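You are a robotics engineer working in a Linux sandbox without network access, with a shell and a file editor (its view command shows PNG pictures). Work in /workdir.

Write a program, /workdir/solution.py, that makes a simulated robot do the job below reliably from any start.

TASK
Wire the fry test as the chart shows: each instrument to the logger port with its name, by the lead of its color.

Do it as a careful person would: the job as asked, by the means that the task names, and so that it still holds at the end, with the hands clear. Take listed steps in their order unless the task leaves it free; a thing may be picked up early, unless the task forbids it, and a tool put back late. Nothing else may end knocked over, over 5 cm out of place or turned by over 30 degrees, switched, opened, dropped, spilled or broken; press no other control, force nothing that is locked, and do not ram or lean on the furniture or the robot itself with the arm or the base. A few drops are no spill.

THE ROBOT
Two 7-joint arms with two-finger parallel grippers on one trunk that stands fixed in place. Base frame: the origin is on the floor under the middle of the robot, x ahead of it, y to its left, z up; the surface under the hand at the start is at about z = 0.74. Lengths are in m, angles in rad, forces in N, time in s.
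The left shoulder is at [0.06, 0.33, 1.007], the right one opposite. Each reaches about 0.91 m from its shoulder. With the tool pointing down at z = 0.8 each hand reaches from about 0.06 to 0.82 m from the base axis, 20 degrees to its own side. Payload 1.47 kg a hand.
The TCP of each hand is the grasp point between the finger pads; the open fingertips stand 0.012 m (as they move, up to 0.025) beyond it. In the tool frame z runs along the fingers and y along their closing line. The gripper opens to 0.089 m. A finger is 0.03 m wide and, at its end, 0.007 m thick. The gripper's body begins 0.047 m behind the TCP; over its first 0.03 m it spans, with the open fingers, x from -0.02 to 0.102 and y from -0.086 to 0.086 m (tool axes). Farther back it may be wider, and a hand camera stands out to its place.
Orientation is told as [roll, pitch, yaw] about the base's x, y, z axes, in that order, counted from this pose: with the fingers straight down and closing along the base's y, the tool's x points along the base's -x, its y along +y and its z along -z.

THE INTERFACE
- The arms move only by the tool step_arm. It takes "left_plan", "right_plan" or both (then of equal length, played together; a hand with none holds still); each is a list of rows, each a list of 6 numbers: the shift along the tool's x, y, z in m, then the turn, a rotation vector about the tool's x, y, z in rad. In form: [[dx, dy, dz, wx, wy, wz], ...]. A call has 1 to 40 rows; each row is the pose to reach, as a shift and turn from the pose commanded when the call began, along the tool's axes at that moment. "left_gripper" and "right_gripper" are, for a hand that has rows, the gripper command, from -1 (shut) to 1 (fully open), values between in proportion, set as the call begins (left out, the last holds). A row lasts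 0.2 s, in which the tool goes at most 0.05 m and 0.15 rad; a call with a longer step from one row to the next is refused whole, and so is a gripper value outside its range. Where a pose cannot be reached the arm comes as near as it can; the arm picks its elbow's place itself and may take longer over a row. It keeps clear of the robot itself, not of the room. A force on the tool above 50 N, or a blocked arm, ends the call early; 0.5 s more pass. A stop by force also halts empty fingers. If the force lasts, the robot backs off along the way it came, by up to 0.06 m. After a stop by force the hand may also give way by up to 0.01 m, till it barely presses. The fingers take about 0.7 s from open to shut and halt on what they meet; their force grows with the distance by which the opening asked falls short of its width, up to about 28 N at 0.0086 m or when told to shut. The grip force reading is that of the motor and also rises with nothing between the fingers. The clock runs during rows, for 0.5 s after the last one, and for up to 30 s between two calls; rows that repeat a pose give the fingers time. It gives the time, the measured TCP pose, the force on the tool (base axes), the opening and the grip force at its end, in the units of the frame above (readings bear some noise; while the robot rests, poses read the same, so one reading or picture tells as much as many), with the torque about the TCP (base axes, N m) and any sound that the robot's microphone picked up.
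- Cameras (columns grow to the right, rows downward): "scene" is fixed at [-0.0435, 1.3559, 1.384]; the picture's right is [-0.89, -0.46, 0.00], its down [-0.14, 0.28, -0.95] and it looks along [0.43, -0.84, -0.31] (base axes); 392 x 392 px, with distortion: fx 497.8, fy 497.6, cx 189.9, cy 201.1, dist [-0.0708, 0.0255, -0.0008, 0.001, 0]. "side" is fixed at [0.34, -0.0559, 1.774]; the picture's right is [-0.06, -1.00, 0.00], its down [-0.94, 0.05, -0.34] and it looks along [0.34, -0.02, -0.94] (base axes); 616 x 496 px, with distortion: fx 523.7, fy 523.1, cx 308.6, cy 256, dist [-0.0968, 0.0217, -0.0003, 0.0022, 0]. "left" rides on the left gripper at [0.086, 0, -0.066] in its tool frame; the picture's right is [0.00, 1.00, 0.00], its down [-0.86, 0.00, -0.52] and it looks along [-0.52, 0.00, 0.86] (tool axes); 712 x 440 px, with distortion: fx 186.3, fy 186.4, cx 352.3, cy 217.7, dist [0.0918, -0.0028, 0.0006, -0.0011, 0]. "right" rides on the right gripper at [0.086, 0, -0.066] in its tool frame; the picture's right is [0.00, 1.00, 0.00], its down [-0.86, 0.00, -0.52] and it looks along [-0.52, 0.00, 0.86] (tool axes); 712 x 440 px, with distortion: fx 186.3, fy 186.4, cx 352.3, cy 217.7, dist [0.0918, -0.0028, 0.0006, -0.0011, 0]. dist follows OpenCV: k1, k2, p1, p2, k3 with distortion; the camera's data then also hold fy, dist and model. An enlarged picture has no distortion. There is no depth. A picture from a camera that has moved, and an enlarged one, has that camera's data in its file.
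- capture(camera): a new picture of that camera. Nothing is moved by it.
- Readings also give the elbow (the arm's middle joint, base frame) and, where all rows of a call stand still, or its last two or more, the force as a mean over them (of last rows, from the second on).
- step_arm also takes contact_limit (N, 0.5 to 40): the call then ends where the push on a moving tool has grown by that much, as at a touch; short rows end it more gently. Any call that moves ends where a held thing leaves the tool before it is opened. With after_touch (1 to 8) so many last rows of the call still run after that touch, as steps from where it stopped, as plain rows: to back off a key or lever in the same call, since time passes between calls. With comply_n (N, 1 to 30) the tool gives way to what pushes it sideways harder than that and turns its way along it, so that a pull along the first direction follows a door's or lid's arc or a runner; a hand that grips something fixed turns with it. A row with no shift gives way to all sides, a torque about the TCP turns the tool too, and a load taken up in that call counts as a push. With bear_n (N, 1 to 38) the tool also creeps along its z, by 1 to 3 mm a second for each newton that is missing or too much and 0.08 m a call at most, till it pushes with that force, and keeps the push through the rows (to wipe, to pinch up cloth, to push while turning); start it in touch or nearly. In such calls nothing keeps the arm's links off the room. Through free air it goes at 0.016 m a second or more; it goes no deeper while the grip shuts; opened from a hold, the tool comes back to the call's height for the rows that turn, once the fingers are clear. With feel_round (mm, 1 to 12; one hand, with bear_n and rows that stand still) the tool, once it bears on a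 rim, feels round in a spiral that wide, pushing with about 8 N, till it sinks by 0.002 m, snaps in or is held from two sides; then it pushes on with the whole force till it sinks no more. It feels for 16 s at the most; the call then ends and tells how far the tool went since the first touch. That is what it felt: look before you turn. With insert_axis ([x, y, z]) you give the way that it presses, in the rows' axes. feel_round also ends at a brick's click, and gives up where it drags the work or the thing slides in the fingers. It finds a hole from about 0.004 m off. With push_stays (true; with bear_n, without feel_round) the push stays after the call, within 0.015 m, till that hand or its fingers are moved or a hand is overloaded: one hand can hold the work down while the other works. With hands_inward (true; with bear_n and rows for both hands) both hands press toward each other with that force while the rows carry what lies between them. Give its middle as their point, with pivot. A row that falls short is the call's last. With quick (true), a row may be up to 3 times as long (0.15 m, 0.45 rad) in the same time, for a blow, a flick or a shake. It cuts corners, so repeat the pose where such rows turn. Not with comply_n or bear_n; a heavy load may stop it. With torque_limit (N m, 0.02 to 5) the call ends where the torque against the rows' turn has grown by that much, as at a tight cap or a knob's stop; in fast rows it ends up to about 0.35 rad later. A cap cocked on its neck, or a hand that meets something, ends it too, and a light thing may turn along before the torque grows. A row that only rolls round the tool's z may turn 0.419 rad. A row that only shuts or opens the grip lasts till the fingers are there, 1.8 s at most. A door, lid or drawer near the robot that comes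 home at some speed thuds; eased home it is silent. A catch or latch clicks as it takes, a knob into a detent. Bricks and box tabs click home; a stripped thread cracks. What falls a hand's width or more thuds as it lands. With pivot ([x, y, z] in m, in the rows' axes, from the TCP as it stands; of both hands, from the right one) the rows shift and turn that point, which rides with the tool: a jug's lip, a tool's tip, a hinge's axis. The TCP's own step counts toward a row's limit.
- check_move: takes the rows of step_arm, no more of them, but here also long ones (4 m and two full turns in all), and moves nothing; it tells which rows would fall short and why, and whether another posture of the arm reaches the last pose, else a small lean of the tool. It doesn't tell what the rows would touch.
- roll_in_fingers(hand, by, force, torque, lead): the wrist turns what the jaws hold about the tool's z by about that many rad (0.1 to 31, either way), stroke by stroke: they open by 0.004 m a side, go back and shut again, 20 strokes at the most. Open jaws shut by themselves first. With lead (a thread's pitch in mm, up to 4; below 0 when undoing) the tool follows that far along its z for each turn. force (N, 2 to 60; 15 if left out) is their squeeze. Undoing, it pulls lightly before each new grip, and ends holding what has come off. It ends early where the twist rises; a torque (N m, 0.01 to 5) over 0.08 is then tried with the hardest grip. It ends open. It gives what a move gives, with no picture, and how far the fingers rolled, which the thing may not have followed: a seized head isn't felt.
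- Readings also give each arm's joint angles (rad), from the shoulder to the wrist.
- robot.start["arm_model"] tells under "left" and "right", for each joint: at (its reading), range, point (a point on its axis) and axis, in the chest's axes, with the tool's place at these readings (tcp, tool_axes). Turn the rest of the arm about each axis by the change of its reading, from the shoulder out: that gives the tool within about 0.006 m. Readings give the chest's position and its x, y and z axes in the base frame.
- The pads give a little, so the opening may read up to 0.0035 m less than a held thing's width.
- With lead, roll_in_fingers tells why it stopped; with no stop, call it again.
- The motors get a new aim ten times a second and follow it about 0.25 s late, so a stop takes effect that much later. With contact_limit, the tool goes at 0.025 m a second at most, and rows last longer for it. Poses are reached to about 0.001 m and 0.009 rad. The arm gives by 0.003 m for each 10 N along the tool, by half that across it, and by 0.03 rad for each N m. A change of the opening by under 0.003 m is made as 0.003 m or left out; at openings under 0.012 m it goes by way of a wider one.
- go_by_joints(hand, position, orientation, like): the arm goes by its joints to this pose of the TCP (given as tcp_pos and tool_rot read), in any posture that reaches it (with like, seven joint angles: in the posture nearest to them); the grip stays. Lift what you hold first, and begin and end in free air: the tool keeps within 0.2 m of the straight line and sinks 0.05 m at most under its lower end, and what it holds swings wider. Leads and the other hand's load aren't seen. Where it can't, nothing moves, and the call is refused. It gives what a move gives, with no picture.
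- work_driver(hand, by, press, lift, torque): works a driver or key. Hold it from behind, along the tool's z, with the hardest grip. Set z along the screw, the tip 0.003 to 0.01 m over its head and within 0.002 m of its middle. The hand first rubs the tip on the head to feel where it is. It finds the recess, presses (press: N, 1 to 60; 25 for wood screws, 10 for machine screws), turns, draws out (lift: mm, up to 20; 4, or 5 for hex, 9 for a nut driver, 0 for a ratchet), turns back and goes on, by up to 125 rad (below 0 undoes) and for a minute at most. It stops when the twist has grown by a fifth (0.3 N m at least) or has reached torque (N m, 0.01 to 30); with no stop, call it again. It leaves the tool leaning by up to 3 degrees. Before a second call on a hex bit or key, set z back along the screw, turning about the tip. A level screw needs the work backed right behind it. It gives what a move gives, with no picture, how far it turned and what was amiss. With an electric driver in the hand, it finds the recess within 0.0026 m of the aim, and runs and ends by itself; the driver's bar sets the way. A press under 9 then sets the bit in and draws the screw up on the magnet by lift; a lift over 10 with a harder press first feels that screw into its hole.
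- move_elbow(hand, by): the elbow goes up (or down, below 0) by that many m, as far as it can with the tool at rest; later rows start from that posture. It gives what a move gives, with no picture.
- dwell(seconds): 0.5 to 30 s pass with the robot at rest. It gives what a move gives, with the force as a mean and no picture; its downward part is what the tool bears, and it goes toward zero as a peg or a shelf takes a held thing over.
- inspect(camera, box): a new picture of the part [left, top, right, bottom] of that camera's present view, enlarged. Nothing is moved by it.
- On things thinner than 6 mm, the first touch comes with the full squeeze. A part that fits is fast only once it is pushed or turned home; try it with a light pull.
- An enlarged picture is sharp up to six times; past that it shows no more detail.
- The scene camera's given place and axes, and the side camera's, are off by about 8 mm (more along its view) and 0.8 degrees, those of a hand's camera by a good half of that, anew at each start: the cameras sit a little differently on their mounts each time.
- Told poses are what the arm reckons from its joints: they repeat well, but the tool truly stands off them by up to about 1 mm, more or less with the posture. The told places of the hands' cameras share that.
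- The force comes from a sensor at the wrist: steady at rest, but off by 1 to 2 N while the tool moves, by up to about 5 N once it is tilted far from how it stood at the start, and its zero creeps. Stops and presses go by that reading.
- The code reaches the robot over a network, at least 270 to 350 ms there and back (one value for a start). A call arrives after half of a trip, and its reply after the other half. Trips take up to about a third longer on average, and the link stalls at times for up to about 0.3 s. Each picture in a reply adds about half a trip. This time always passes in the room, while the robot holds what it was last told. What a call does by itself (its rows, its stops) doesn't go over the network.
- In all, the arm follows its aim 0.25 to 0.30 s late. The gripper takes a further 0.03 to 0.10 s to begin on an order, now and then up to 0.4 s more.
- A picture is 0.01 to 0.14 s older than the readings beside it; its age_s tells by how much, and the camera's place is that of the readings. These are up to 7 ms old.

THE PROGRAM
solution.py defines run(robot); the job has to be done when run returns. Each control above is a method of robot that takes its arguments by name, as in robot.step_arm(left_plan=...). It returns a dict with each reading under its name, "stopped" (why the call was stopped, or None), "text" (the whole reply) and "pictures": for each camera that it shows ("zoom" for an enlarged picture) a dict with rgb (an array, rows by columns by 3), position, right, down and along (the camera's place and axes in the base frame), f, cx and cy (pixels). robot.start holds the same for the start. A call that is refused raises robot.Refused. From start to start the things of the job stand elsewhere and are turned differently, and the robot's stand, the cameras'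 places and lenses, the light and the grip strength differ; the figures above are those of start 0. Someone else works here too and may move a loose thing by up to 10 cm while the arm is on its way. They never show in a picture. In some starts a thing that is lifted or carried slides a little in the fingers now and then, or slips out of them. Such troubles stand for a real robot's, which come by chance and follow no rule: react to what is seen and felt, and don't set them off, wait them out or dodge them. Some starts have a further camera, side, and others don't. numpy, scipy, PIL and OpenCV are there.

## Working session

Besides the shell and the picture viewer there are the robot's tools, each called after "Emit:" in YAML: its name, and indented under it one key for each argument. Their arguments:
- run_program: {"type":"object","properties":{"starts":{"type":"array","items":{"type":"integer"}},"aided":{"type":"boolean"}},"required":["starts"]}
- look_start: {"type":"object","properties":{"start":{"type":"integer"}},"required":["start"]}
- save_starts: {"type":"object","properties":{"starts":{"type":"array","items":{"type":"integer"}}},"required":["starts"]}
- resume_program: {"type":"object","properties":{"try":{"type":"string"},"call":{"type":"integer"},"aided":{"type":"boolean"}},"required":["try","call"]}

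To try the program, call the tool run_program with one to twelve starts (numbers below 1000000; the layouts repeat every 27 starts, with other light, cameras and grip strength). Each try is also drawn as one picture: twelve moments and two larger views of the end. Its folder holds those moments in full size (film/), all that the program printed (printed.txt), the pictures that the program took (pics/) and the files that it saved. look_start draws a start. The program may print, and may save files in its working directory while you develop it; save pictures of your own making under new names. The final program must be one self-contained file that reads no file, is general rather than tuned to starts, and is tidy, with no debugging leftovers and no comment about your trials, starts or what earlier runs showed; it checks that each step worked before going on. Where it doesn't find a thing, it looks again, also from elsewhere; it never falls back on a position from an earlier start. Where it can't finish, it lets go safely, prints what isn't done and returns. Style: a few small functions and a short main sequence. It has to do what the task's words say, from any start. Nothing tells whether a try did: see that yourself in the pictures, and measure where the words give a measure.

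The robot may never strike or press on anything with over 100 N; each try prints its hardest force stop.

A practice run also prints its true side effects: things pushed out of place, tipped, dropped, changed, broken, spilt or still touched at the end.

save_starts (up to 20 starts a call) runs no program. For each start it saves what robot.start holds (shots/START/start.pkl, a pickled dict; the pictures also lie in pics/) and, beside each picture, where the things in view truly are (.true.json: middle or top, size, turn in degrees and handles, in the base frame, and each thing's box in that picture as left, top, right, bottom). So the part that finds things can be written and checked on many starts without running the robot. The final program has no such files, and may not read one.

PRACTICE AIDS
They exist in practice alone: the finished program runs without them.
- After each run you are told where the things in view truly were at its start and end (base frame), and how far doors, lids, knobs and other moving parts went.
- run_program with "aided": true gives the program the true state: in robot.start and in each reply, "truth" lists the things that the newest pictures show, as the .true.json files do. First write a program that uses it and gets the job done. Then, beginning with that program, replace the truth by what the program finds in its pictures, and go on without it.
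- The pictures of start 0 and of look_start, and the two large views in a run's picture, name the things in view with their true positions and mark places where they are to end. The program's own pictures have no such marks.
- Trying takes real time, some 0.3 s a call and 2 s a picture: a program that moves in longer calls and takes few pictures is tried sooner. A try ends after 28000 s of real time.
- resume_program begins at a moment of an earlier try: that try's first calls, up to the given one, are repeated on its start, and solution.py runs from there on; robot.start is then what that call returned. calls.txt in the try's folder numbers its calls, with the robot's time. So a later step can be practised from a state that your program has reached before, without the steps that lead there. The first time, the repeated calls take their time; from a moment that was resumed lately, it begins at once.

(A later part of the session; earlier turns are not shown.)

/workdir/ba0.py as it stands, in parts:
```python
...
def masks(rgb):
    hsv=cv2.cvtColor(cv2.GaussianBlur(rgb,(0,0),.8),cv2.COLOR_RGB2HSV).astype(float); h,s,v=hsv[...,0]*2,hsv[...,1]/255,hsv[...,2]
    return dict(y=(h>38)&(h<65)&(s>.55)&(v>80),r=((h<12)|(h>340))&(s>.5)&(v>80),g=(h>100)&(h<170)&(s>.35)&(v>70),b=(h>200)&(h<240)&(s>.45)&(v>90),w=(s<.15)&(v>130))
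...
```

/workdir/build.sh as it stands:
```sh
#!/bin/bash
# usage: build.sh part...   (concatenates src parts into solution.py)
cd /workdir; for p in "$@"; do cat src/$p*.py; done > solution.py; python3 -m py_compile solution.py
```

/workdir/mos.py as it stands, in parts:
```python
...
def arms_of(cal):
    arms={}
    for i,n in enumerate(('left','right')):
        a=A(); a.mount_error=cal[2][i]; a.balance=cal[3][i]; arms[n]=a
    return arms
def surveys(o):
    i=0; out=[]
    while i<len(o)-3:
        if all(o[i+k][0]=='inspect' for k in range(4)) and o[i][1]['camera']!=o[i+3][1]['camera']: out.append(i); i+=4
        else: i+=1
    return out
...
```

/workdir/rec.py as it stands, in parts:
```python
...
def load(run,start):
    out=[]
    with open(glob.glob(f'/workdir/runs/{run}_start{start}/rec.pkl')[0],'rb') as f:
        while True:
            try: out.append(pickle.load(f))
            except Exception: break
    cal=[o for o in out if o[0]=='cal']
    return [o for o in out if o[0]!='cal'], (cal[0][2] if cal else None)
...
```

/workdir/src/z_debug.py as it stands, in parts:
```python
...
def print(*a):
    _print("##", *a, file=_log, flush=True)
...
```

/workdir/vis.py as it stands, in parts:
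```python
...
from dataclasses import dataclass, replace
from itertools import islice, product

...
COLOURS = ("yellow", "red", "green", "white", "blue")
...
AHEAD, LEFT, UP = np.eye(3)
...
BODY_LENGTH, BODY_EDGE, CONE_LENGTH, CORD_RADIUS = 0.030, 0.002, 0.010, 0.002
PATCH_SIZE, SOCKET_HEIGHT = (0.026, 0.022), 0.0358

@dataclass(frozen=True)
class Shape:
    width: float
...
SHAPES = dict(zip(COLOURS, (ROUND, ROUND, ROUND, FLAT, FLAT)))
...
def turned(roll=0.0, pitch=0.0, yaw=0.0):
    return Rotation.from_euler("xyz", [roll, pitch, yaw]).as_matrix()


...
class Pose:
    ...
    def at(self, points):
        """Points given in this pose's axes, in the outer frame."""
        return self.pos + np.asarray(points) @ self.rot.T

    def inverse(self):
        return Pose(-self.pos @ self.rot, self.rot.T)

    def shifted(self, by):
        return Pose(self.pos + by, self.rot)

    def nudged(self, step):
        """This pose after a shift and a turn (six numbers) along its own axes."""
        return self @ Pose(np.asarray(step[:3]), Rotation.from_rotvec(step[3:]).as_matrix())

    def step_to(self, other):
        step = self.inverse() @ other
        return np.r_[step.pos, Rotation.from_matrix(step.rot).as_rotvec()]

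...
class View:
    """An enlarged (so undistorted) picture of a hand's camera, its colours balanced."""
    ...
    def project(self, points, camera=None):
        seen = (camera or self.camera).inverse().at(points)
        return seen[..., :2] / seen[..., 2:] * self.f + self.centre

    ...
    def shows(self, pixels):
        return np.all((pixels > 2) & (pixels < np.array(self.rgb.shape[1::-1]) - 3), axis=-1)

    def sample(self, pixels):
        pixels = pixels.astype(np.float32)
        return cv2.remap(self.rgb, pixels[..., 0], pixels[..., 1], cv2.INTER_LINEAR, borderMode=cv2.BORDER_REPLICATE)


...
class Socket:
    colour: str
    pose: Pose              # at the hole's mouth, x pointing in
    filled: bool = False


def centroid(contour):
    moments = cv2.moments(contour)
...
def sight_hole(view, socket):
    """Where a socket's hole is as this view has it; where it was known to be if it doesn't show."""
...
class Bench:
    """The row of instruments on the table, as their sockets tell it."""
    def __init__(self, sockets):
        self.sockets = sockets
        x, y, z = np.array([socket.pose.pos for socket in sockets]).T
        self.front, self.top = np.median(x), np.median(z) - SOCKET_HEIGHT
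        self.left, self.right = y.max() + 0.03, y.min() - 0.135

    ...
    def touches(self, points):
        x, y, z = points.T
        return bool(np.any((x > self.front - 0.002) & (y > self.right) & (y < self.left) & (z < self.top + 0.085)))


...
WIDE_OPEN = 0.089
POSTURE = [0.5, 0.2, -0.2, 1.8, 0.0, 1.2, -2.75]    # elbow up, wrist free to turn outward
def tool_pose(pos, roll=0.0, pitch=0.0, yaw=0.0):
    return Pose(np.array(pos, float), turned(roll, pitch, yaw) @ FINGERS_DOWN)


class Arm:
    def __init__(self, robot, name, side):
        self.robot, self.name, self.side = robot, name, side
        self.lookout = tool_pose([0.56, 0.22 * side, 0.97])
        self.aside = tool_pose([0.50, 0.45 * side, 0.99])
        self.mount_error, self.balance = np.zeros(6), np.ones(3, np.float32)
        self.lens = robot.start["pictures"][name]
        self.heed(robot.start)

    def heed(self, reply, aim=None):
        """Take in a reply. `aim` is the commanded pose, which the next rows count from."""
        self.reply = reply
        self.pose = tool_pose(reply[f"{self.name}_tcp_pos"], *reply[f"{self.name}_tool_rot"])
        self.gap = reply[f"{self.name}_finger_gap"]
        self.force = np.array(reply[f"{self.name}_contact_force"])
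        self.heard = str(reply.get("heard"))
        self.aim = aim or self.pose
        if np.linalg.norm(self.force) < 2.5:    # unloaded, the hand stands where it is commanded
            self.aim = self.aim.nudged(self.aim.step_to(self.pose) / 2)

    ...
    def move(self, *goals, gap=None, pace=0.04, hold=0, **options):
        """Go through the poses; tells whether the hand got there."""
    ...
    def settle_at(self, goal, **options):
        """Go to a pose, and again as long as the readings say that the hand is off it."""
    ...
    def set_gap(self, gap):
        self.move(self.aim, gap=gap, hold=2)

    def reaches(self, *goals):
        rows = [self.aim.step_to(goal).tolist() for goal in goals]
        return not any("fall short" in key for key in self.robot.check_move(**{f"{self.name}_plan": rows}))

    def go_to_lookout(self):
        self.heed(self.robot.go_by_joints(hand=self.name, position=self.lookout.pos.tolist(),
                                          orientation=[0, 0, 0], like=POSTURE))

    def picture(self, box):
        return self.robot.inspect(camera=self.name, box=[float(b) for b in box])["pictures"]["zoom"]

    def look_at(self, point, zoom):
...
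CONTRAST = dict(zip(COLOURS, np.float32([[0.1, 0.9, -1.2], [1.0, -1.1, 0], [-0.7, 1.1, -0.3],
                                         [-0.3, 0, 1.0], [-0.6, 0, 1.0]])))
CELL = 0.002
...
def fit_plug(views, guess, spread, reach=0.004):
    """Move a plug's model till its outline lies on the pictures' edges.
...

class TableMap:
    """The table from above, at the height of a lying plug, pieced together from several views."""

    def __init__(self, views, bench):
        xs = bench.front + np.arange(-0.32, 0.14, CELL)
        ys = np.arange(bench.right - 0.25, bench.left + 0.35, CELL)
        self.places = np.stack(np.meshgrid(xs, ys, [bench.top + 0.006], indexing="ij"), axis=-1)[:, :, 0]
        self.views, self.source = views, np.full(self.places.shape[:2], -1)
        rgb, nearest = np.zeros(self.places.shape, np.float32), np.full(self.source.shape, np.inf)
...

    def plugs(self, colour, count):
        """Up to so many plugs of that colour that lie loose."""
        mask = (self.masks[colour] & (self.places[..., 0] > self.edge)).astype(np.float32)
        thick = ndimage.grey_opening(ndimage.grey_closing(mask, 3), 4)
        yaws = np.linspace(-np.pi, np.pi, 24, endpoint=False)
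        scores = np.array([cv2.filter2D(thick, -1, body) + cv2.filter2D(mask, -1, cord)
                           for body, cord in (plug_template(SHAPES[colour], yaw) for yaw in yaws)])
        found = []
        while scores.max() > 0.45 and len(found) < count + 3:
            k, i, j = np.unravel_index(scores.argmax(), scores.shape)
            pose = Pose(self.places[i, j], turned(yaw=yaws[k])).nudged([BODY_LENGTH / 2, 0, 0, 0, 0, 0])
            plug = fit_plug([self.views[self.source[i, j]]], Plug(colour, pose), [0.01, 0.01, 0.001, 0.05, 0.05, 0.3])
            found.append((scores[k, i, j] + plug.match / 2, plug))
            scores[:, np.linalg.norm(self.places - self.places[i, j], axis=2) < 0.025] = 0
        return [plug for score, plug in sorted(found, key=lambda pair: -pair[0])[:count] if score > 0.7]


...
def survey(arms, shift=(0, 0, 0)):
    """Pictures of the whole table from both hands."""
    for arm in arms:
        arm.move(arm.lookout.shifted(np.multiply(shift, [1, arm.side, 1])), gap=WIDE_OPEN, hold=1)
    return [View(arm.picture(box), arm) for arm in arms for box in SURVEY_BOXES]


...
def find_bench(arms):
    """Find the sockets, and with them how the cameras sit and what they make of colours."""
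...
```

```bash
cd /workdir && mkdir -p old && cp -r src old/src1 && python3 - <<'E'
import re
def sub(path, a, b):
    s=open(path).read(); assert s.count(a)==1,(path,a,s.count(a)); open(path,'w').write(s.replace(a,b))
sub('src/a_head.py','from itertools import islice, product','from itertools import product')
sub('src/c_sockets.py','''    filled: bool = False
''','''    filled: bool = False
    setbacks: int = 0       # how often the work on its plug has failed
    shifts: int = 0         # how often its plug has been moved on the table
''')
sub('src/c_sockets.py','''@dataclass
class Socket:''','''@dataclass(eq=False)
class Socket:''')
sub('src/c_sockets.py','''        self.sockets = sockets
''','''        self.sockets = sorted(sockets, key=lambda socket: socket.pose.pos[1])
''')
sub('src/d_arm.py','''        self.lens = robot.start["pictures"][name]
''','''        self.lens, self.clicks = robot.start["pictures"][name], 0
''')
sub('src/d_arm.py','''        self.reply = reply
''','')
sub('src/d_arm.py','''        self.heard = str(reply.get("heard"))
''','''        self.clicks += "snap" in str(reply.get("heard"))
''')
sub('src/d_arm.py','''        self.heed(self.robot.go_by_joints(hand=self.name, position=self.lookout.pos.tolist(),
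                                          orientation=[0, 0, 0], like=POSTURE))
''','''        try:
            self.heed(self.robot.go_by_joints(hand=self.name, position=self.lookout.pos.tolist(),
                                              orientation=[0, 0, 0], like=POSTURE))
        except self.robot.Refused:
            self.move(self.lookout)
''')
sub('src/e_plugs.py','''@dataclass
class Plug:''','''@dataclass(eq=False)
class Plug:''')
sub('src/e_plugs.py','''class TableMap:''','''def right_way_round(view, plug):
    """The plug, turned end for end if the view shows the cord at its front."""
    back, front = view.sample(view.project(plug.pose.at([[[-0.041, 0, 0], [0.011, 0, 0]]])))[0] @ CONTRAST[plug.colour]
    body = view.sample(view.project(plug.middle[None, None]))[0, 0] @ CONTRAST[plug.colour]
    if front - back > 0.4 * body:
        return replace(plug, pose=plug.pose.nudged([-BODY_LENGTH, 0, 0, 0, 0, np.pi]))
    return plug


def plug_in_socket(view, socket):
    """The plug that the view shows in a socket, home or not; None if there is none."""
    spread = [0.005, 0.001, 0.001, 0.05, 0.05, 0.05]
    plug = max((fit_plug([view], Plug(socket.colour, socket.pose.shifted(-out * AHEAD)), spread, 0.003)
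                for out in (0, 0.005, 0.010)), key=lambda plug: plug.match)
    tip = plug.pose.at([SHAPES[socket.colour].pin, 0, 0]) - socket.pose.pos
    log("seat", socket.colour, fmt(socket.pose.step_to(plug.pose)), round(plug.match, 2))
    return plug if plug.match > 0.5 and tip[0] > 0 and np.linalg.norm(tip[1:]) < 0.004 else None


class TableMap:''')
sub('src/e_plugs.py','''
    def plugs(self, colour, count):
        """Up to so many plugs of that colour that lie loose."""
        mask = (self.masks[colour] & (self.places[..., 0] > self.edge)).astype(np.float32)
''','''        self.masks = {colour: self.masks[colour] & (self.places[..., 0] > self.edge) for colour in COLOURS}

    def others(self, colour):
        """The places that the other leads take up."""
        return self.places[np.any([mask for other, mask in self.masks.items() if other != colour], axis=0)]

    def crossing(self, plug):
        """How far from a plug its cord runs under another lead, and that lead's colour."""
        parts, _ = ndimage.label(self.masks[plug.colour], np.ones((3, 3)))
        distance = np.linalg.norm(self.places - plug.middle, axis=2)
        own = (parts == parts.flat[np.where(parts > 0, distance, np.inf).argmin()])
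        end = self.places.reshape(-1, 3)[np.where(own, distance, 0).argmax()]
        there = np.linalg.norm(self.places - end, axis=2) < 0.007
        over = [colour for colour, mask in self.masks.items() if colour != plug.colour and np.any(mask & there)]
        return (np.linalg.norm(end - plug.middle), over[0]) if over else (np.inf, None)

    def plugs(self, colour, count):
        """Up to so many plugs of that colour that lie loose."""
        mask = self.masks[colour].astype(np.float32)
''')
sub('src/e_plugs.py','''        while scores.max() > 0.45 and len(found) < count + 3:''','''        while count and scores.max() > 0.45 and len(found) < count + 3:''')
E
cat > src/g_hand.py <<'E'
# ------------------------------------------------------------------ handling a plug

GRIP_PITCH = -0.3           # the hand leans back, to reach the sockets and to stay off the instruments
GRIP_BEHIND = 0.0245        # from the body's front face back to the TCP
GRIP_HEIGHT = 0.0302        # from the body's underside up to the TCP
STANDOFF = 0.055            # a carried plug's face keeps about so far from the instruments
FINGERTIPS = np.array([[x, y, 0.0254] for x in (-0.015, 0.015) for y in (-0.018, 0.018)])
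HAND_OUTLINE = np.r_[FINGERTIPS, [[x, y, z] for x, half, z in (
    (-0.015, 0.03, -0.01), (0.015, 0.03, -0.01), (-0.02, 0.05, -0.047), (0.02, 0.05, -0.047), (0.102, 0.025, -0.047))
    for y in (-half, half)]]


class Setback(Exception):
    """A step didn't work; the hand is to let go and the table is to be looked at anew."""


def grip_pose(plug, bench, twist):
    """The hand's pose to take a plug.

    Twisted a little, the closing fingers turn the plug to suit; by half a turn, they take it back to front.
    """
    lean = np.cos(plug.pose.yaw + twist) if abs(twist) > np.pi / 2 else 1
    rise = GRIP_HEIGHT - SHAPES[plug.colour].height / 2
    about_middle = Pose(AHEAD * -BODY_LENGTH / 2, turned(yaw=twist))
    grip = plug.pose @ about_middle @ tool_pose([(BODY_LENGTH / 2 - GRIP_BEHIND) * lean, 0, rise], pitch=GRIP_PITCH * lean)
    return grip.shifted(UP * max(0, bench.top + 0.0012 - grip.at(FINGERTIPS)[:, 2].min()))


def grip_gap(colour, twist=0.0):
    """An opening with a little room on both sides of a plug, so that the fingers fit between its neighbours."""
    return SHAPES[colour].width + 0.009 + BODY_LENGTH * abs(np.sin(twist))


def squared(held):
    """A plug's pose in the hand once the pads have centred it and turned it parallel to them."""
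    axis = held.rot[:, 0] * [1, 0, 1] / np.hypot(held.rot[0, 0], held.rot[2, 0])
    side = LEFT * np.sign(held.rot[1, 1])
    middle = held.at(AHEAD * -BODY_LENGTH / 2) * [1, 0, 1]
    return Pose(middle + axis * BODY_LENGTH / 2, np.c_[axis, side, np.cross(axis, side)])


def close_in(arm, plug, bench, twist):
    """Bring the hand over a plug in two steps, with a look from each; tells how the plug lies."""
    views = []
    for back, height, spread, reach in ((0.04, 0.08, 0.002, 0.008), (0, 0.045, 0.005, 0.004)):
        above = grip_pose(plug, bench, twist).nudged([-back, 0, -height, 0, 0, 0])
        arm.move(above, gap=grip_gap(plug.colour, twist), hold=1)
        views.append(arm.look_at(plug.middle, 4))
        seen = fit_plug(views, plug, [0.01, 0.01, spread, 0.12, 0.08, 0.3], reach)
        log("look", fmt(plug.pose.step_to(seen.pose)), round(seen.match, 2))
        plug = seen
        if plug.match < 0.5 or right_way_round(views[-1], plug) is not plug:
            raise Setback("the plug isn't as it was seen")
    return plug


def pick(arm, plug, bench, twist):
    """Take a plug; tells its pose in the hand."""
    plug = close_in(arm, plug, bench, twist)
    grip = grip_pose(plug, bench, twist)
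    arm.settle_at(grip.nudged([0, 0, -0.045, 0, 0, 0]))
    arm.move(grip, pace=0.005, hold=1, contact_limit=5)
    log("down", fmt(grip.step_to(arm.pose)), arm.force)
    if np.linalg.norm(arm.pose.pos - grip.pos) > 0.005:
        raise Setback("something is in the fingers' way")
    arm.set_gap(0)
    if abs(arm.gap - SHAPES[plug.colour].width) > (0.008 if 0.3 < abs(twist) < 3 else 0.002):
        raise Setback(f"the fingers haven't got the plug {arm.gap}")
    return squared(arm.pose.inverse() @ plug.pose)


def carry(arm, goal, height, bench):
    """Lift the hand to that height above the table and bring it over the goal, well off the instruments."""
    lifted = arm.aim.nudged([0, 0, -0.015, 0, 0, 0])
    clear = Pose(np.r_[min(lifted.pos[0], max(goal.pos[0], bench.front - 0.07)), lifted.pos[1], bench.top + height], lifted.rot)
    if not arm.move(lifted, clear, goal.shifted(UP * (clear.pos[2] - goal.pos[2])), pace=0.02, contact_limit=10):
        raise Setback("the plug didn't come along")


def look_in_hand(arm, colour, held):
    """A view of the plug in the fingers, and its pose in the hand as that shows it."""
    guess = Plug(colour, arm.pose @ held, held=True)
    view = arm.look_at(guess.pose.at([-0.005, 0, 0]), 5)
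    seen = fit_plug([view], guess, [0.0015, 0.003, 0.004, 0.1, 0.1, 0.02], 0.004)
    log("in hand", fmt(guess.pose.step_to(seen.pose)), round(seen.match, 2))
    if seen.match < 0.55 or arm.gap < SHAPES[colour].width - 0.002:
        raise Setback("the plug has slipped")
    return view, arm.pose.inverse() @ seen.pose


def lay_down(arm, bench):
    """Lower what the hand holds onto the table, in front of the instruments."""
    arm.move(arm.aim.shifted(AHEAD * min(0, bench.front - 0.06 - arm.aim.pos[0])), pace=0.005, contact_limit=20)
    drop = arm.aim.at(FINGERTIPS)[:, 2].min() - bench.top - 0.0015
    arm.move(arm.aim.shifted(UP * -max(drop, 0)), pace=0.005, contact_limit=4)


def let_go(arm, gap, bench):
    """Open the fingers and draw them out, back and up."""
    arm.set_gap(gap)
    clear = arm.aim.nudged([0, 0, -0.045, 0, 0, 0])
    arm.move(clear, pace=0.015)
    arm.move(clear.shifted(UP * max(0, bench.top + 0.16 - clear.pos[2])))


E
cat > src/h_insert.py <<'E'
# ------------------------------------------------------------------ plugging in

# Aims beside a hole's middle (outward, up), in the order in which they are tried. A pushing hand sags inward and down.
AIMS = ((0.0005, 0.0007), (0.0017, 0.0015), (-0.0008, 0.0015), (0.0005, -0.0007))
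RIM_FORCE, PUSH_FORCE = 14, 42      # the most to push with before and after the pin has entered
SIDE_STIFFNESS = 5000


def push_home(arm, held, socket):
    """Push the plug in by small steps, giving way sideways; tells whether it clicked."""
    clicks, rest = arm.clicks, arm.force
    for step in [0.007] + [0.003] * 16:
        relief = (arm.force - rest) * [0, 1, 1] / SIDE_STIFFNESS
        moved = arm.move(arm.aim.shifted(AHEAD * step + relief), pace=0.001, hold=2)
        out = socket.pose.pos[0] - (arm.pose @ held).pos[0]
        entered = out < SHAPES[socket.colour].pin - 0.002
        log("push", (((arm.pose @ held).pos - socket.pose.pos + AHEAD * SHAPES[socket.colour].pin) * 1e3).round(1), arm.force - rest, arm.clicks > clicks)
        if arm.clicks > clicks or not moved or out < -0.003 or rest[0] - arm.force[0] > (PUSH_FORCE if entered else RIM_FORCE):
            break
    arm.move(arm.pose, pace=0.003)
    return arm.clicks > clicks


def plug_in(arm, held, socket, bench):
    """Line the held plug up with the socket by sight, and push it home."""
    waiting = socket.pose.shifted(AHEAD * -STANDOFF)
    passed = [other for other in bench.sockets if other.filled
              and (other.pose.pos[1] - arm.pose.pos[1]) * (other.pose.pos[1] - waiting.pos[1]) < 0.002]
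    carry(arm, waiting @ held.inverse(), SOCKET_HEIGHT + (0.046 if passed else 0.025), bench)
    for outward, up in AIMS:
        if not arm.move(waiting @ held.inverse(), pace=0.01, hold=2, contact_limit=20):
            raise Setback("the hand can't get in front of the socket")
        view, held = look_in_hand(arm, socket.colour, held)
        hole = sight_hole(view, socket)
        log("hole", (hole.pos - socket.pose.pos) * 1e3)
        home = hole.shifted([0, outward * arm.side, up]) @ held.inverse()
        if home.at(FINGERTIPS)[:, 0].max() > hole.pos[0]:
            raise Setback("the plug has slid back between the fingers")
        before = home.shifted(AHEAD * -(SHAPES[socket.colour].pin + 0.003))
        if not (arm.move(before, pace=0.005, contact_limit=10) and arm.settle_at(before)):
            raise Setback("something is in front of the socket")
        if push_home(arm, held, socket):
            return
        arm.move(arm.aim.shifted(AHEAD * -0.02), pace=0.003)
    raise Setback("the plug doesn't go in")


E
cat > src/i_plan.py <<'E'
# ------------------------------------------------------------------ what to do next

LEG = 0.10                  # from a plug's face, its cord runs straight back for about so far


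@dataclass(eq=False)
class Job:
    plug: Plug
    socket: Socket
    far_end: Pose           # of the lead's other plug
    place: Pose = None      # where the plug is to be laid, if it is not yet to be plugged in


def ramp(value, none, full):
    return np.clip((value - none) / (full - none), 0, 1)


def open_jobs(table, bench):
    """Each loose plug with the socket on its own side of the lead."""
    jobs = []
    for colour in COLOURS:
        sockets = [socket for socket in bench.sockets if socket.colour == colour]
        empty = [socket for socket in sockets if not socket.filled]
        plugs = sorted(table.plugs(colour, len(empty)), key=lambda plug: plug.middle[1])
        if 0 < len(plugs) < len(empty) and plugs[0].middle[1] > table.places[table.masks[colour]][:, 1].mean():
            empty.reverse()
        for plug, socket in zip(plugs, empty):
            far = [end for end in plugs + sockets + [socket] if end is not plug and end is not socket] or [socket]
            jobs.append(Job(plug, socket, far[0].pose))
    return jobs


def covering(end, far_end, middle):
    """How surely (0 to 1) the cord between two plugs would lie in the way of a grip at that place."""
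    corners = np.array([end.pos, end.at([-LEG, 0, 0]), far_end.at([-LEG, 0, 0])])
    way = np.linspace(corners[:-1], corners[1:], 40).reshape(-1, 3)
    return ramp(np.linalg.norm((way - middle)[:, :2], axis=1).min(), 0.034, 0.024)


def crowding(pose, others, width):
    """How much (0 to 1) of other leads lies where the fingers would take a plug at that pose."""
    along, across, _ = abs(pose.inverse().at(others) + AHEAD * BODY_LENGTH / 2).T
    return ramp(np.sum((along < 0.016) * ramp(across - width / 2, 0.016, 0.004)), 0, 25)


def handling_cost(job, table, bench):
    """What speaks against taking this plug now: other leads at it or on its cord, and earlier failures."""
    distance, over = table.crossing(job.plug)
    loose = not any(socket.filled for socket in bench.sockets if socket.colour == over)
    return (4 * crowding(job.plug.pose, table.others(job.plug.colour), SHAPES[job.plug.colour].width)
            + (3 if loose else 1) * ramp(distance, 0.2, 0.05) + 3 * job.socket.setbacks)


def best_place(job, jobs, table, bench, making_way_for=None):
    """The cost of laying the job's plug elsewhere, straight and out of the others' way, and that job."""
    plug, others = job.plug, table.others(job.plug.colour)
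    rivals = [other for other in jobs if other.plug.colour != plug.colour]

    def cost(place):
        middle = place.at([-BODY_LENGTH / 2, 0, 0])
        passed = np.linspace(plug.middle, middle, 8)[2:]
        return (25 * np.linalg.norm(middle - plug.middle) + 6 * crowding(place, others, SHAPES[plug.colour].width + 0.01)
                + 4 * np.any(np.linalg.norm((others[:, None] - passed)[..., :2], axis=2) < 0.006)
                + sum((12 if other is making_way_for else 3) * covering(other.socket.pose, other.far_end, middle)
                      + 4 * covering(place, job.far_end, other.plug.middle) for other in rivals)
                + sum(6 * ramp(abs(socket.pose.pos[1] - middle[1]), 0.04, 0.025) for socket in bench.sockets if socket.filled))

    height = bench.top + SHAPES[plug.colour].height / 2
    places = [Pose(np.array([bench.front - back, plug.middle[1] + aside, height]), np.eye(3))
              for back in (0.04, 0.06, 0.08, 0.10) for aside in np.arange(-0.07, 0.075, 0.01)]
    place = min(places, key=cost)
    return 2 + 4 * job.socket.shifts + handling_cost(job, table, bench) + cost(place), replace(job, place=place)


def ranked_steps(jobs, table, bench):
    """The possible next steps, best first: to plug a plug in, or first to move one that its cord would cover."""
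    centre = np.median([socket.pose.pos[1] for socket in bench.sockets])
    steps = []
    for job in jobs:
        cost = handling_cost(job, table, bench) + 30 * max(abs(job.socket.pose.pos[1] - centre) - 0.07, 0)
        covered = {other: covering(job.socket.pose, job.far_end, other.plug.middle)
                   for other in jobs if other.plug.colour != job.plug.colour}
        steps.append((cost + 12 * sum(covered.values()), job))
        moves = [best_place(other, jobs, table, bench, job) for other, share in covered.items() if share > 0]
        if moves:
            steps.append((cost + sum(price for price, _ in moves), min(moves, key=lambda move: move[0])[1]))
    steps.sort(key=lambda step: step[0])
    log("steps", [(round(float(c), 1), j.plug.colour[0], round(float(j.socket.pose.pos[1] - centre), 2), "park" if j.place else "") for c, j in steps[:5]])
    return [job for _, job in steps]


def choose_grip(arms, job, bench):
    """An arm and a twist with which the job can be done, or None."""
    goal = job.place or job.socket.pose
    arms = arms if goal.pos[1] + 0.3 * job.plug.middle[1] > 0 else arms[::-1]
    toward_straight = -np.sign(job.plug.pose.yaw)
    twists = [0, 0.12 * toward_straight, 0.24 * toward_straight] + ([0.6 * toward_straight, np.pi] if job.place else [])
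    for twist, arm in product(twists, arms):
        grip = grip_pose(job.plug, bench, twist)
        end = goal @ squared(grip.inverse() @ job.plug.pose).inverse()
        above = grip.nudged([-0.04, 0, -0.08, 0, 0, 0])
        if not bench.touches(np.r_[grip.at(HAND_OUTLINE), end.shifted(AHEAD * -0.005).at(HAND_OUTLINE)]) and arm.reaches(above, grip, end):
            return arm, twist
    return None


E
cat > src/j_main.py <<'E'
# ------------------------------------------------------------------ the job

ROUNDS = 32
SURVEY_SHIFTS = ((0, 0, 0), (0.06, -0.07, -0.02), (0.05, 0.12, -0.02), (-0.05, 0.05, 0))


def do(job, arm, twist, bench):
    """Take the job's plug, and plug it in or lay it down in its new place."""
    colour = job.plug.colour
    try:
        held = pick(arm, job.plug, bench, twist)
        try:
            if job.place:
                job.socket.shifts += 1
                carry(arm, job.place @ held.inverse(), GRIP_HEIGHT + 0.018, bench)
            elif abs(job.plug.pose.pos[2] - job.socket.pose.pos[2]) < 0.005:
                job.socket.filled = push_home(arm, held, job.socket)
            else:
                plug_in(arm, held, job.socket, bench)
                job.socket.filled = True
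        finally:
            if not job.socket.filled and arm.gap > 0.003:
                lay_down(arm, bench)
    except Setback as setback:
        job.socket.setbacks += 1
        print(f"{colour} lead: {setback}")
    let_go(arm, grip_gap(colour, twist), bench)


def check_sockets(arms, sockets, bench):
    """Look closely at these sockets and note which are filled; gives jobs for plugs that are in, but not home."""
    jobs = []
    for socket in sockets:
        arm, other = arms if socket.pose.pos[1] > 0 else arms[::-1]
        other.move(other.aside)
        target = socket.pose.at([-BODY_LENGTH / 2, 0, 0])
        arm.move(tool_pose(target + [-0.03, 0, 0.12]), gap=WIDE_OPEN, hold=1)
        plug = plug_in_socket(arm.look_at(target, 4), socket)
        socket.filled = plug is not None and plug.pose.pos[0] > socket.pose.pos[0] - 0.0025
        if plug and not socket.filled:
            jobs.append(Job(plug, socket, socket.pose))
    return jobs


def next_step(arms, bench, shift):
    """Look the table over and choose a job, with the arm and the twist for it."""
    for arm in arms:
        arm.go_to_lookout()
    table = TableMap(survey(arms, shift), bench)
    jobs = open_jobs(table, bench)
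    log("loose", [(j.plug.colour[0], *j.plug.middle[:2].round(3).tolist(), round(np.degrees(j.plug.pose.yaw))) for j in jobs])
    for job in ranked_steps(jobs, table, bench):
        grip = choose_grip(arms, job, bench)
        if not grip and not job.place:
            _, job = best_place(job, jobs, table, bench)
            grip = choose_grip(arms, job, bench)
        if grip:
            return job, *grip
    return None


def wire(arms, bench):
    """Work till a close look at every socket shows its plug home, or the rounds are used up."""
    looks = 0
    for _ in range(ROUNDS):
        step = None
        if not all(socket.filled for socket in bench.sockets):
            step = next_step(arms, bench, SURVEY_SHIFTS[looks % len(SURVEY_SHIFTS)])
        if not step:
            looks += 1
            halfway = check_sockets(arms, bench.sockets, bench)
            if all(socket.filled for socket in bench.sockets):
                return
            step = next(((job, *grip) for job in halfway if (grip := choose_grip(arms, job, bench))), None)
        if step:
            job, arm, twist = step
            log("DO", job.plug.colour, job.plug.middle, "park" if job.place else "plug", (job.place or job.socket.pose).pos, twist, arm.name)
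            other = arms[arm is arms[0]]
            other.move(other.aside)
            do(job, arm, twist, bench)
            looks *= job.socket.setbacks > 0 and not job.socket.filled
            looks += not job.socket.filled and not job.place


def run(robot):
    arms = [Arm(robot, "left", 1), Arm(robot, "right", -1)]
    bench = find_bench(arms)
    pickle.dump(("cal", {}, ([s.colour for s in bench.sockets], np.array([s.pose.pos for s in bench.sockets]), [a.mount_error for a in arms], [a.balance for a in arms])), _rec)
    if bench:
        wire(arms, bench)
    for arm in arms:
        arm.move(arm.lookout, gap=WIDE_OPEN)
    for colour in COLOURS:
        seated = sum(socket.filled for socket in bench.sockets if socket.colour == colour) if bench else 0
        if seated < 2:
            print(f"Not done: {2 - seated} of the {colour} lead's two plugs not plugged in.")
E
rm src/t_job.py; cat >> src/z_debug.py <<'E'
def fmt(s): return np.r_[s[:3]*1e3,np.degrees(s[3:])].round(1)
E
cat > mkvis.sh <<'E'
cd /workdir; cat src/[a-j]_*.py > vis.py
cat >> vis.py <<'F'
def log(*a): VERBOSE and print(*a)
VERBOSE = False
def fmt(s): return np.r_[s[:3]*1e3,np.degrees(s[3:])].round(1)
F
E
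sh mkvis.sh
cat > t_plan.py <<'E'
import vis,sys,time
from vis import *
from rec import load
from mos import arms_of,surveys
np.set_printoptions(precision=3,suppress=True,linewidth=200)
o,cal=load(sys.argv[1],sys.argv[2]); arms=arms_of(cal); idx=surveys(o)
i=idx[int(sys.argv[3])]
bench=Bench([Socket(c,Pose(p,np.eye(3))) for c,p in zip(cal[0],cal[1])])
views=[View(o[i+k][2]['pictures']['zoom'],arms[o[i+k][1]['camera']]) for k in range(4)]
vis.VERBOSE=True
for s in bench.sockets:
    v=min(views,key=lambda v:np.linalg.norm(v.camera.pos-s.pose.pos)+(not v.shows(v.project(s.pose.at([-.015,0,0])))))
    vis.VERBOSE=len(sys.argv)>4
    s.filled=plug_in_socket(v,s) is not None
vis.VERBOSE=True
t=time.time(); table=TableMap(views,bench); jobs=open_jobs(table,bench); t1=time.time()
for j in jobs: print(j.plug.colour,j.plug.middle[:2],round(np.degrees(j.plug.pose.yaw)),j.socket.pose.pos[1].round(3),'cross',table.crossing(j.plug),'cost',round(handling_cost(j,table,bench),1))
st=ranked_steps(jobs,table,bench); print(st[0].place and st[0].place.pos, t1-t, time.time()-t1)
E
for s in 8 9 10; do python3 t_plan.py 009 $s 2; done; python3 t_plan.py 009 10 4 v | head -10
```

```text
yellow [0.639 0.167] -4 0.204 cross (np.float64(0.19099642680771461), 'red') cost 0.2
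yellow [0.66  0.478] -2 0.37 cross (np.float64(0.16899544398892855), 'red') cost 0.6
red [0.527 0.139] -23 0.162 cross (inf, None) cost 0.0
red [0.615 0.343] -23 0.285 cross (inf, None) cost 0.0
green [ 0.669 -0.217] 4 -0.045 cross (inf, None) cost 0.0
green [0.65  0.012] 3 0.12 cross (inf, None) cost 0.0
white [ 0.663 -0.256] 13 -0.135 cross (np.float64(0.17622839612844038), 'blue') cost 0.5
white [0.593 0.058] 13 0.078 cross (np.float64(0.16206433135596762), 'blue') cost 2.5
blue [ 0.666 -0.364] -2 -0.225 cross (np.float64(0.425339571238719), 'white') cost 0.0
blue [0.674 0.054] -2 0.036 cross (np.float64(0.14463064175400892), 'white') cost 1.1
steps [(2.2, 'g', -0.14, ''), (2.9, 'y', 0.11, 'park'), (3.5, 'r', 0.19, ''), (3.9, 'r', 0.19, 'park'), (5.4, 'w', -0.23, '')]
None 2.322883367538452 0.8967642784118652
yellow [0.617 0.071] -17 0.103 cross (np.float64(0.25342669397625706), 'red') cost 0.0
yellow [0.688 0.373] -14 0.269 cross (np.float64(0.117182937490144), 'red') cost 1.7
red [0.654 0.118] 11 0.061 cross (np.float64(0.15235536419935108), 'yellow') cost 1.0
red [0.6   0.331] 10 0.184 cross (np.float64(0.09235026923619936), 'yellow') cost 3.3
green [ 0.671 -0.321] 1 -0.146 cross (inf, None) cost 0.0
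green [ 0.665 -0.091] 2 0.019 cross (inf, None) cost 0.0
white [ 0.599 -0.368] 4 -0.236 cross (inf, None) cost 0.0
white [ 0.579 -0.048] 3 -0.023 cross (inf, None) cost 0.0
blue [ 0.668 -0.423] -2 -0.326 cross (np.float64(0.13606978297752326), 'white') cost 1.3
blue [ 0.677 -0.005] -1 -0.065 cross (np.float64(0.13305521536784212), 'white') cost 1.3
steps [(2.2, 'g', -0.14, ''), (4.9, 'w', -0.23, ''), (6.4, 'g', 0.02, 'park'), (6.8, 'r', 0.19, ''), (7.7, 'y', 0.27, '')]
None 2.423149824142456 0.9406967163085938
yellow [0.584 0.054] 3 0.104 cross (inf, None) cost 0.0
yellow [0.564 0.363] 4 0.27 cross (inf, None) cost 0.0
red [0.666 0.078] 11 0.062 cross (inf, None) cost 0.0
red [0.622 0.295] 11 0.185 cross (inf, None) cost 0.0
green [ 0.627 -0.301] 5 -0.145 cross (inf, None) cost 0.0
green [ 0.605 -0.078] 0 0.02 cross (inf, None) cost 0.0
white [ 0.662 -0.366] 2 -0.235 cross (np.float64(0.1324391450391422), 'green') cost 1.4
white [ 0.649 -0.046] 2 -0.022 cross (np.float64(0.0998806848166596), 'green') cost 2.0
blue [ 0.667 -0.414] 6 -0.325 cross (inf, None) cost 0.0
blue [0.623 0.001] 6 -0.064 cross (inf, None) cost 0.0
steps [(2.2, 'g', -0.14, ''), (2.9, 'r', 0.06, ''), (4.6, 'r', 0.06, 'park'), (8.0, 'y', 0.11, 'park'), (8.8, 'w', -0.23, '')]
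None 2.304035186767578 1.0628154277801514
seat blue [-6.3 -0.3  0.1 -0.1 -0.2 -0. ] 0.2
seat white [-5.8 -1.5 -0.2 -0.4  0.2 -0.9] 0.22
seat green [ 5.7  1.3  0.7  0.  -0.2 -0.3] 0.19
seat blue [-5.9  0.3  0.   0.3 -0.  -0.2] 0.17
seat white [ 0.1 -0.   0.1  0.4  2.6 -0.4] 0.83
seat green [ 6.7  0.5 -0.2 -0.2 -0.4 -0.9] 0.23
seat red [-10.5   0.7  -0.2  -1.1  -0.7   0.2] 0.25
seat yellow [ 0.4 -0.1  0.1  3.   1.2  0.9] 0.61
seat red [ 5.8 -0.1  0.3 -0.2 -0.3  0. ] 0.19
seat yellow [ 5.7  0.1  0.3  0.  -0.3  0.1] 0.19
```

```bash
cd /workdir && cat > t_mask.py <<'E'
import vis,sys
from vis import *
from rec import load
from mos import arms_of,surveys
COL=dict(yellow=(0,200,230),red=(40,40,220),green=(60,170,40),white=(255,255,255),blue=(220,100,30))
T=[]
for spec in sys.argv[2:]:
    s,k=spec.split(':')
    o,cal=load(sys.argv[1],s); arms=arms_of(cal); i=surveys(o)[int(k)]
    bench=Bench([Socket(c,Pose(p,np.eye(3))) for c,p in zip(cal[0],cal[1])])
    views=[View(o[i+k][2]['pictures']['zoom'],arms[o[i+k][1]['camera']]) for k in range(4)]
    t=TableMap(views,bench); im=np.zeros(t.places.shape,np.uint8)+(t.source[...,None]>=0).astype(np.uint8)*50
    for c in COLOURS: im[t.masks[c]]=COL[c]
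    n=round(.002/CELL)
    im=im[::-1,::-1][50*n:200*n,100*n:600*n]; T.append(cv2.resize(im,(1400,420),interpolation=cv2.INTER_NEAREST))
cv2.imwrite('v/a.png',np.vstack(T))
E
python3 t_mask.py 009 8:2 9:2 10:2
```

```text
(no output)
```

View /workdir/v/a.png

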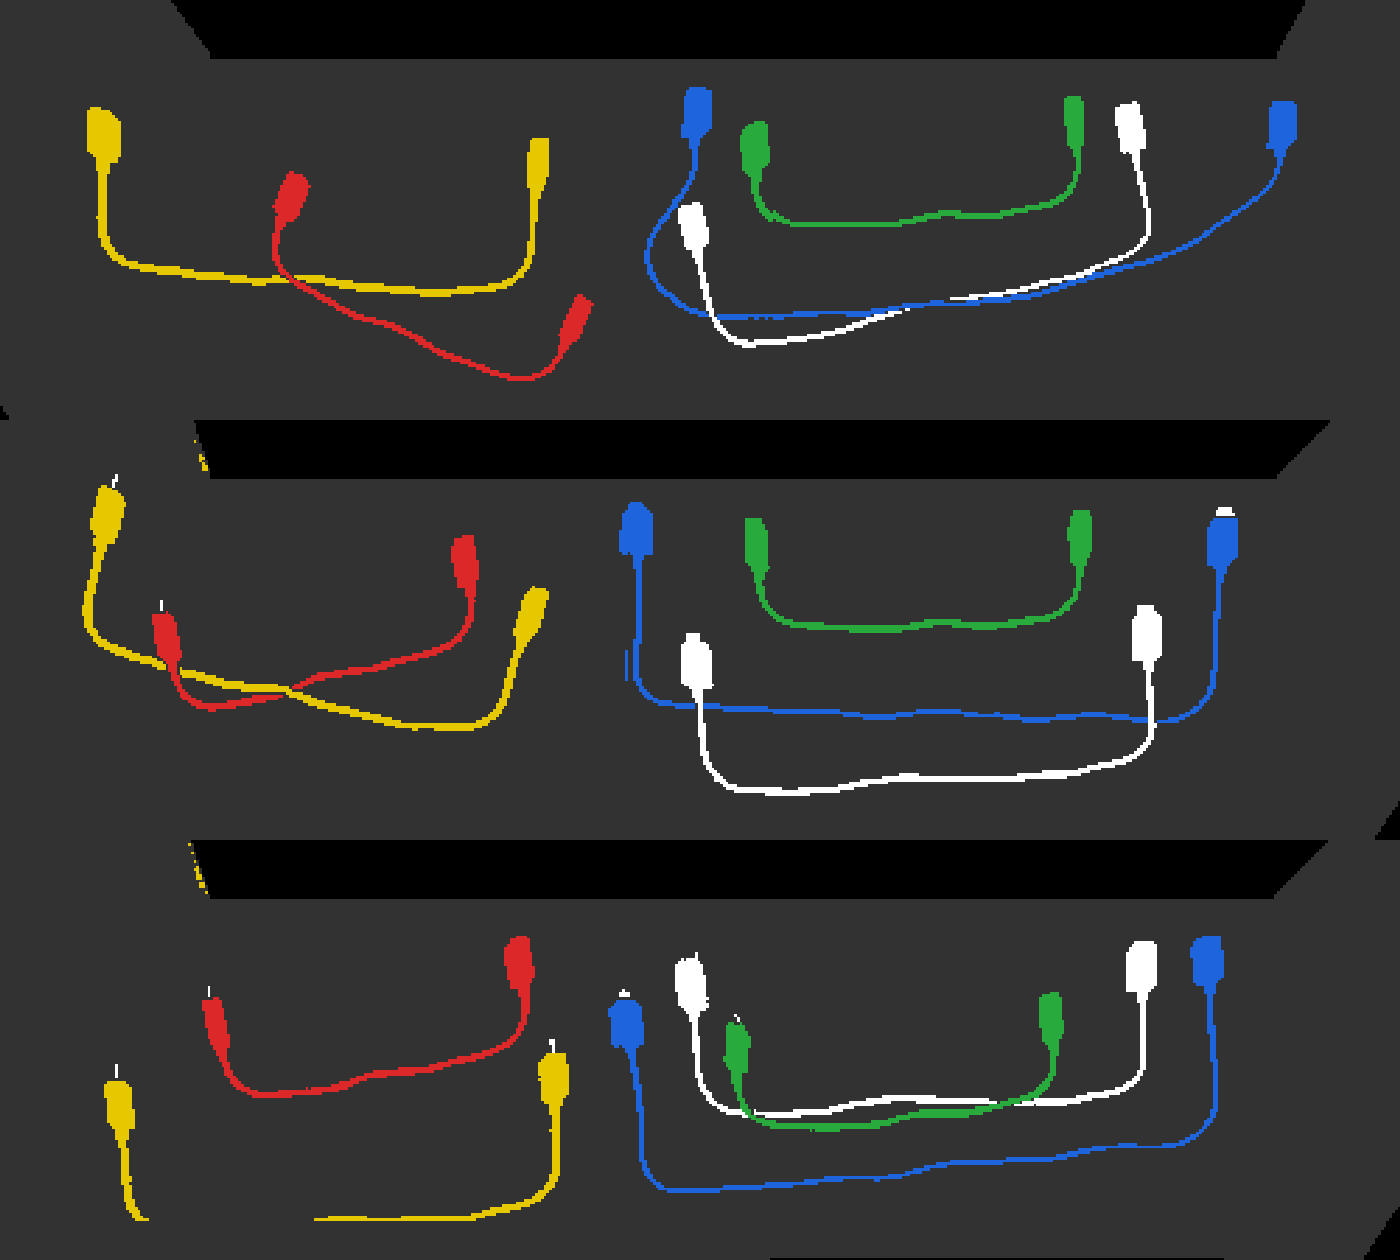

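```bash
cd /workdir && cat > ed.py <<'E'
def sub(path, a, b):
    path='/workdir/src/'+path
    import glob; path=glob.glob(path+'*')[0]
    s=open(path).read(); assert s.count(a)==1,(path,a,s.count(a)); open(path,'w').write(s.replace(a,b))
E
python3 - <<'E'
from ed import sub
sub('i_','''    centre = np.median([socket.pose.pos[1] for socket in bench.sockets])
    steps = []
    for job in jobs:
        cost = handling_cost(job, table, bench) + 30 * max(abs(job.socket.pose.pos[1] - centre) - 0.07, 0)
''','''    centre = np.median([socket.pose.pos[1] for socket in bench.sockets])
    steps = []
    for job in jobs:
        cost = handling_cost(job, table, bench) + turn_cost(job.socket, bench)
''')
sub('i_','''def best_place(''','''def turn_cost(socket, bench):
    """The crowded ports in the middle of the row come first, and a lead's outer end after its inner one."""
    centre = np.median([other.pose.pos[1] for other in bench.sockets])
    way_out = {other: abs(other.pose.pos[1] - centre) for other in bench.sockets if other.colour == socket.colour}
    inner = min(way_out, key=way_out.get)
    return 0 if socket is inner else 10 * way_out[socket] + (6 if inner.filled else 20)


def best_place(''')
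sub('j_','''    looks = 0
    for _ in range(ROUNDS):
        step = None
        if not all(socket.filled for socket in bench.sockets):
            step = next_step(arms, bench, SURVEY_SHIFTS[looks % len(SURVEY_SHIFTS)])
        if not step:
            looks += 1
''','''    failures = 0
    for _ in range(ROUNDS):
        step = None
        if not all(socket.filled for socket in bench.sockets):
            step = next_step(arms, bench, SURVEY_SHIFTS[failures % len(SURVEY_SHIFTS)])
        if not step:
''')
sub('j_','''            do(job, arm, twist, bench)
            looks *= job.socket.setbacks > 0 and not job.socket.filled
            looks += not job.socket.filled and not job.place
''','''        failures = 0 if step and do(job, arm, twist, bench) else failures + 1
''')
sub('j_','''    """Take the job's plug, and plug it in or lay it down in its new place."""
    colour = job.plug.colour
''','''    """Take the job's plug, and plug it in or lay it down in its new place; tells whether that worked."""
    colour, setbacks = job.plug.colour, job.socket.setbacks
''')
sub('j_','''    let_go(arm, grip_gap(colour, twist), bench)
''','''    let_go(arm, grip_gap(colour, twist), bench)
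    return job.socket.setbacks == setbacks
''')
sub('j_','ROUNDS = 32','ROUNDS = 22')
E
sh mkvis.sh; for s in 8 9 10; do python3 t_plan.py 009 $s 2 | tail -2; done; ./build.sh a_ b_ c_ d_ e_ f_ g_ h_ i_ j_ z_
```

```text
steps [(2.9, 'r', 0.19, 'park'), (2.9, 'y', 0.11, 'park'), (10.4, 'b', -0.06, 'park'), (12.0, 'r', 0.06, ''), (12.0, 'g', 0.02, '')]
[0.656 0.333 0.747] 2.327080011367798 0.9239788055419922
steps [(6.4, 'g', 0.02, 'park'), (10.3, 'r', 0.06, 'park'), (11.5, 'y', 0.11, 'park'), (11.8, 'b', -0.06, 'park'), (12.0, 'w', -0.02, '')]
[ 0.676 -0.101  0.747] 2.39990496635437 0.9538204669952393
steps [(2.9, 'r', 0.06, ''), (3.5, 'r', 0.06, 'park'), (8.0, 'y', 0.11, 'park'), (10.4, 'y', 0.11, ''), (11.2, 'g', 0.02, 'park')]
None 2.2511634826660156 1.044079065322876
```

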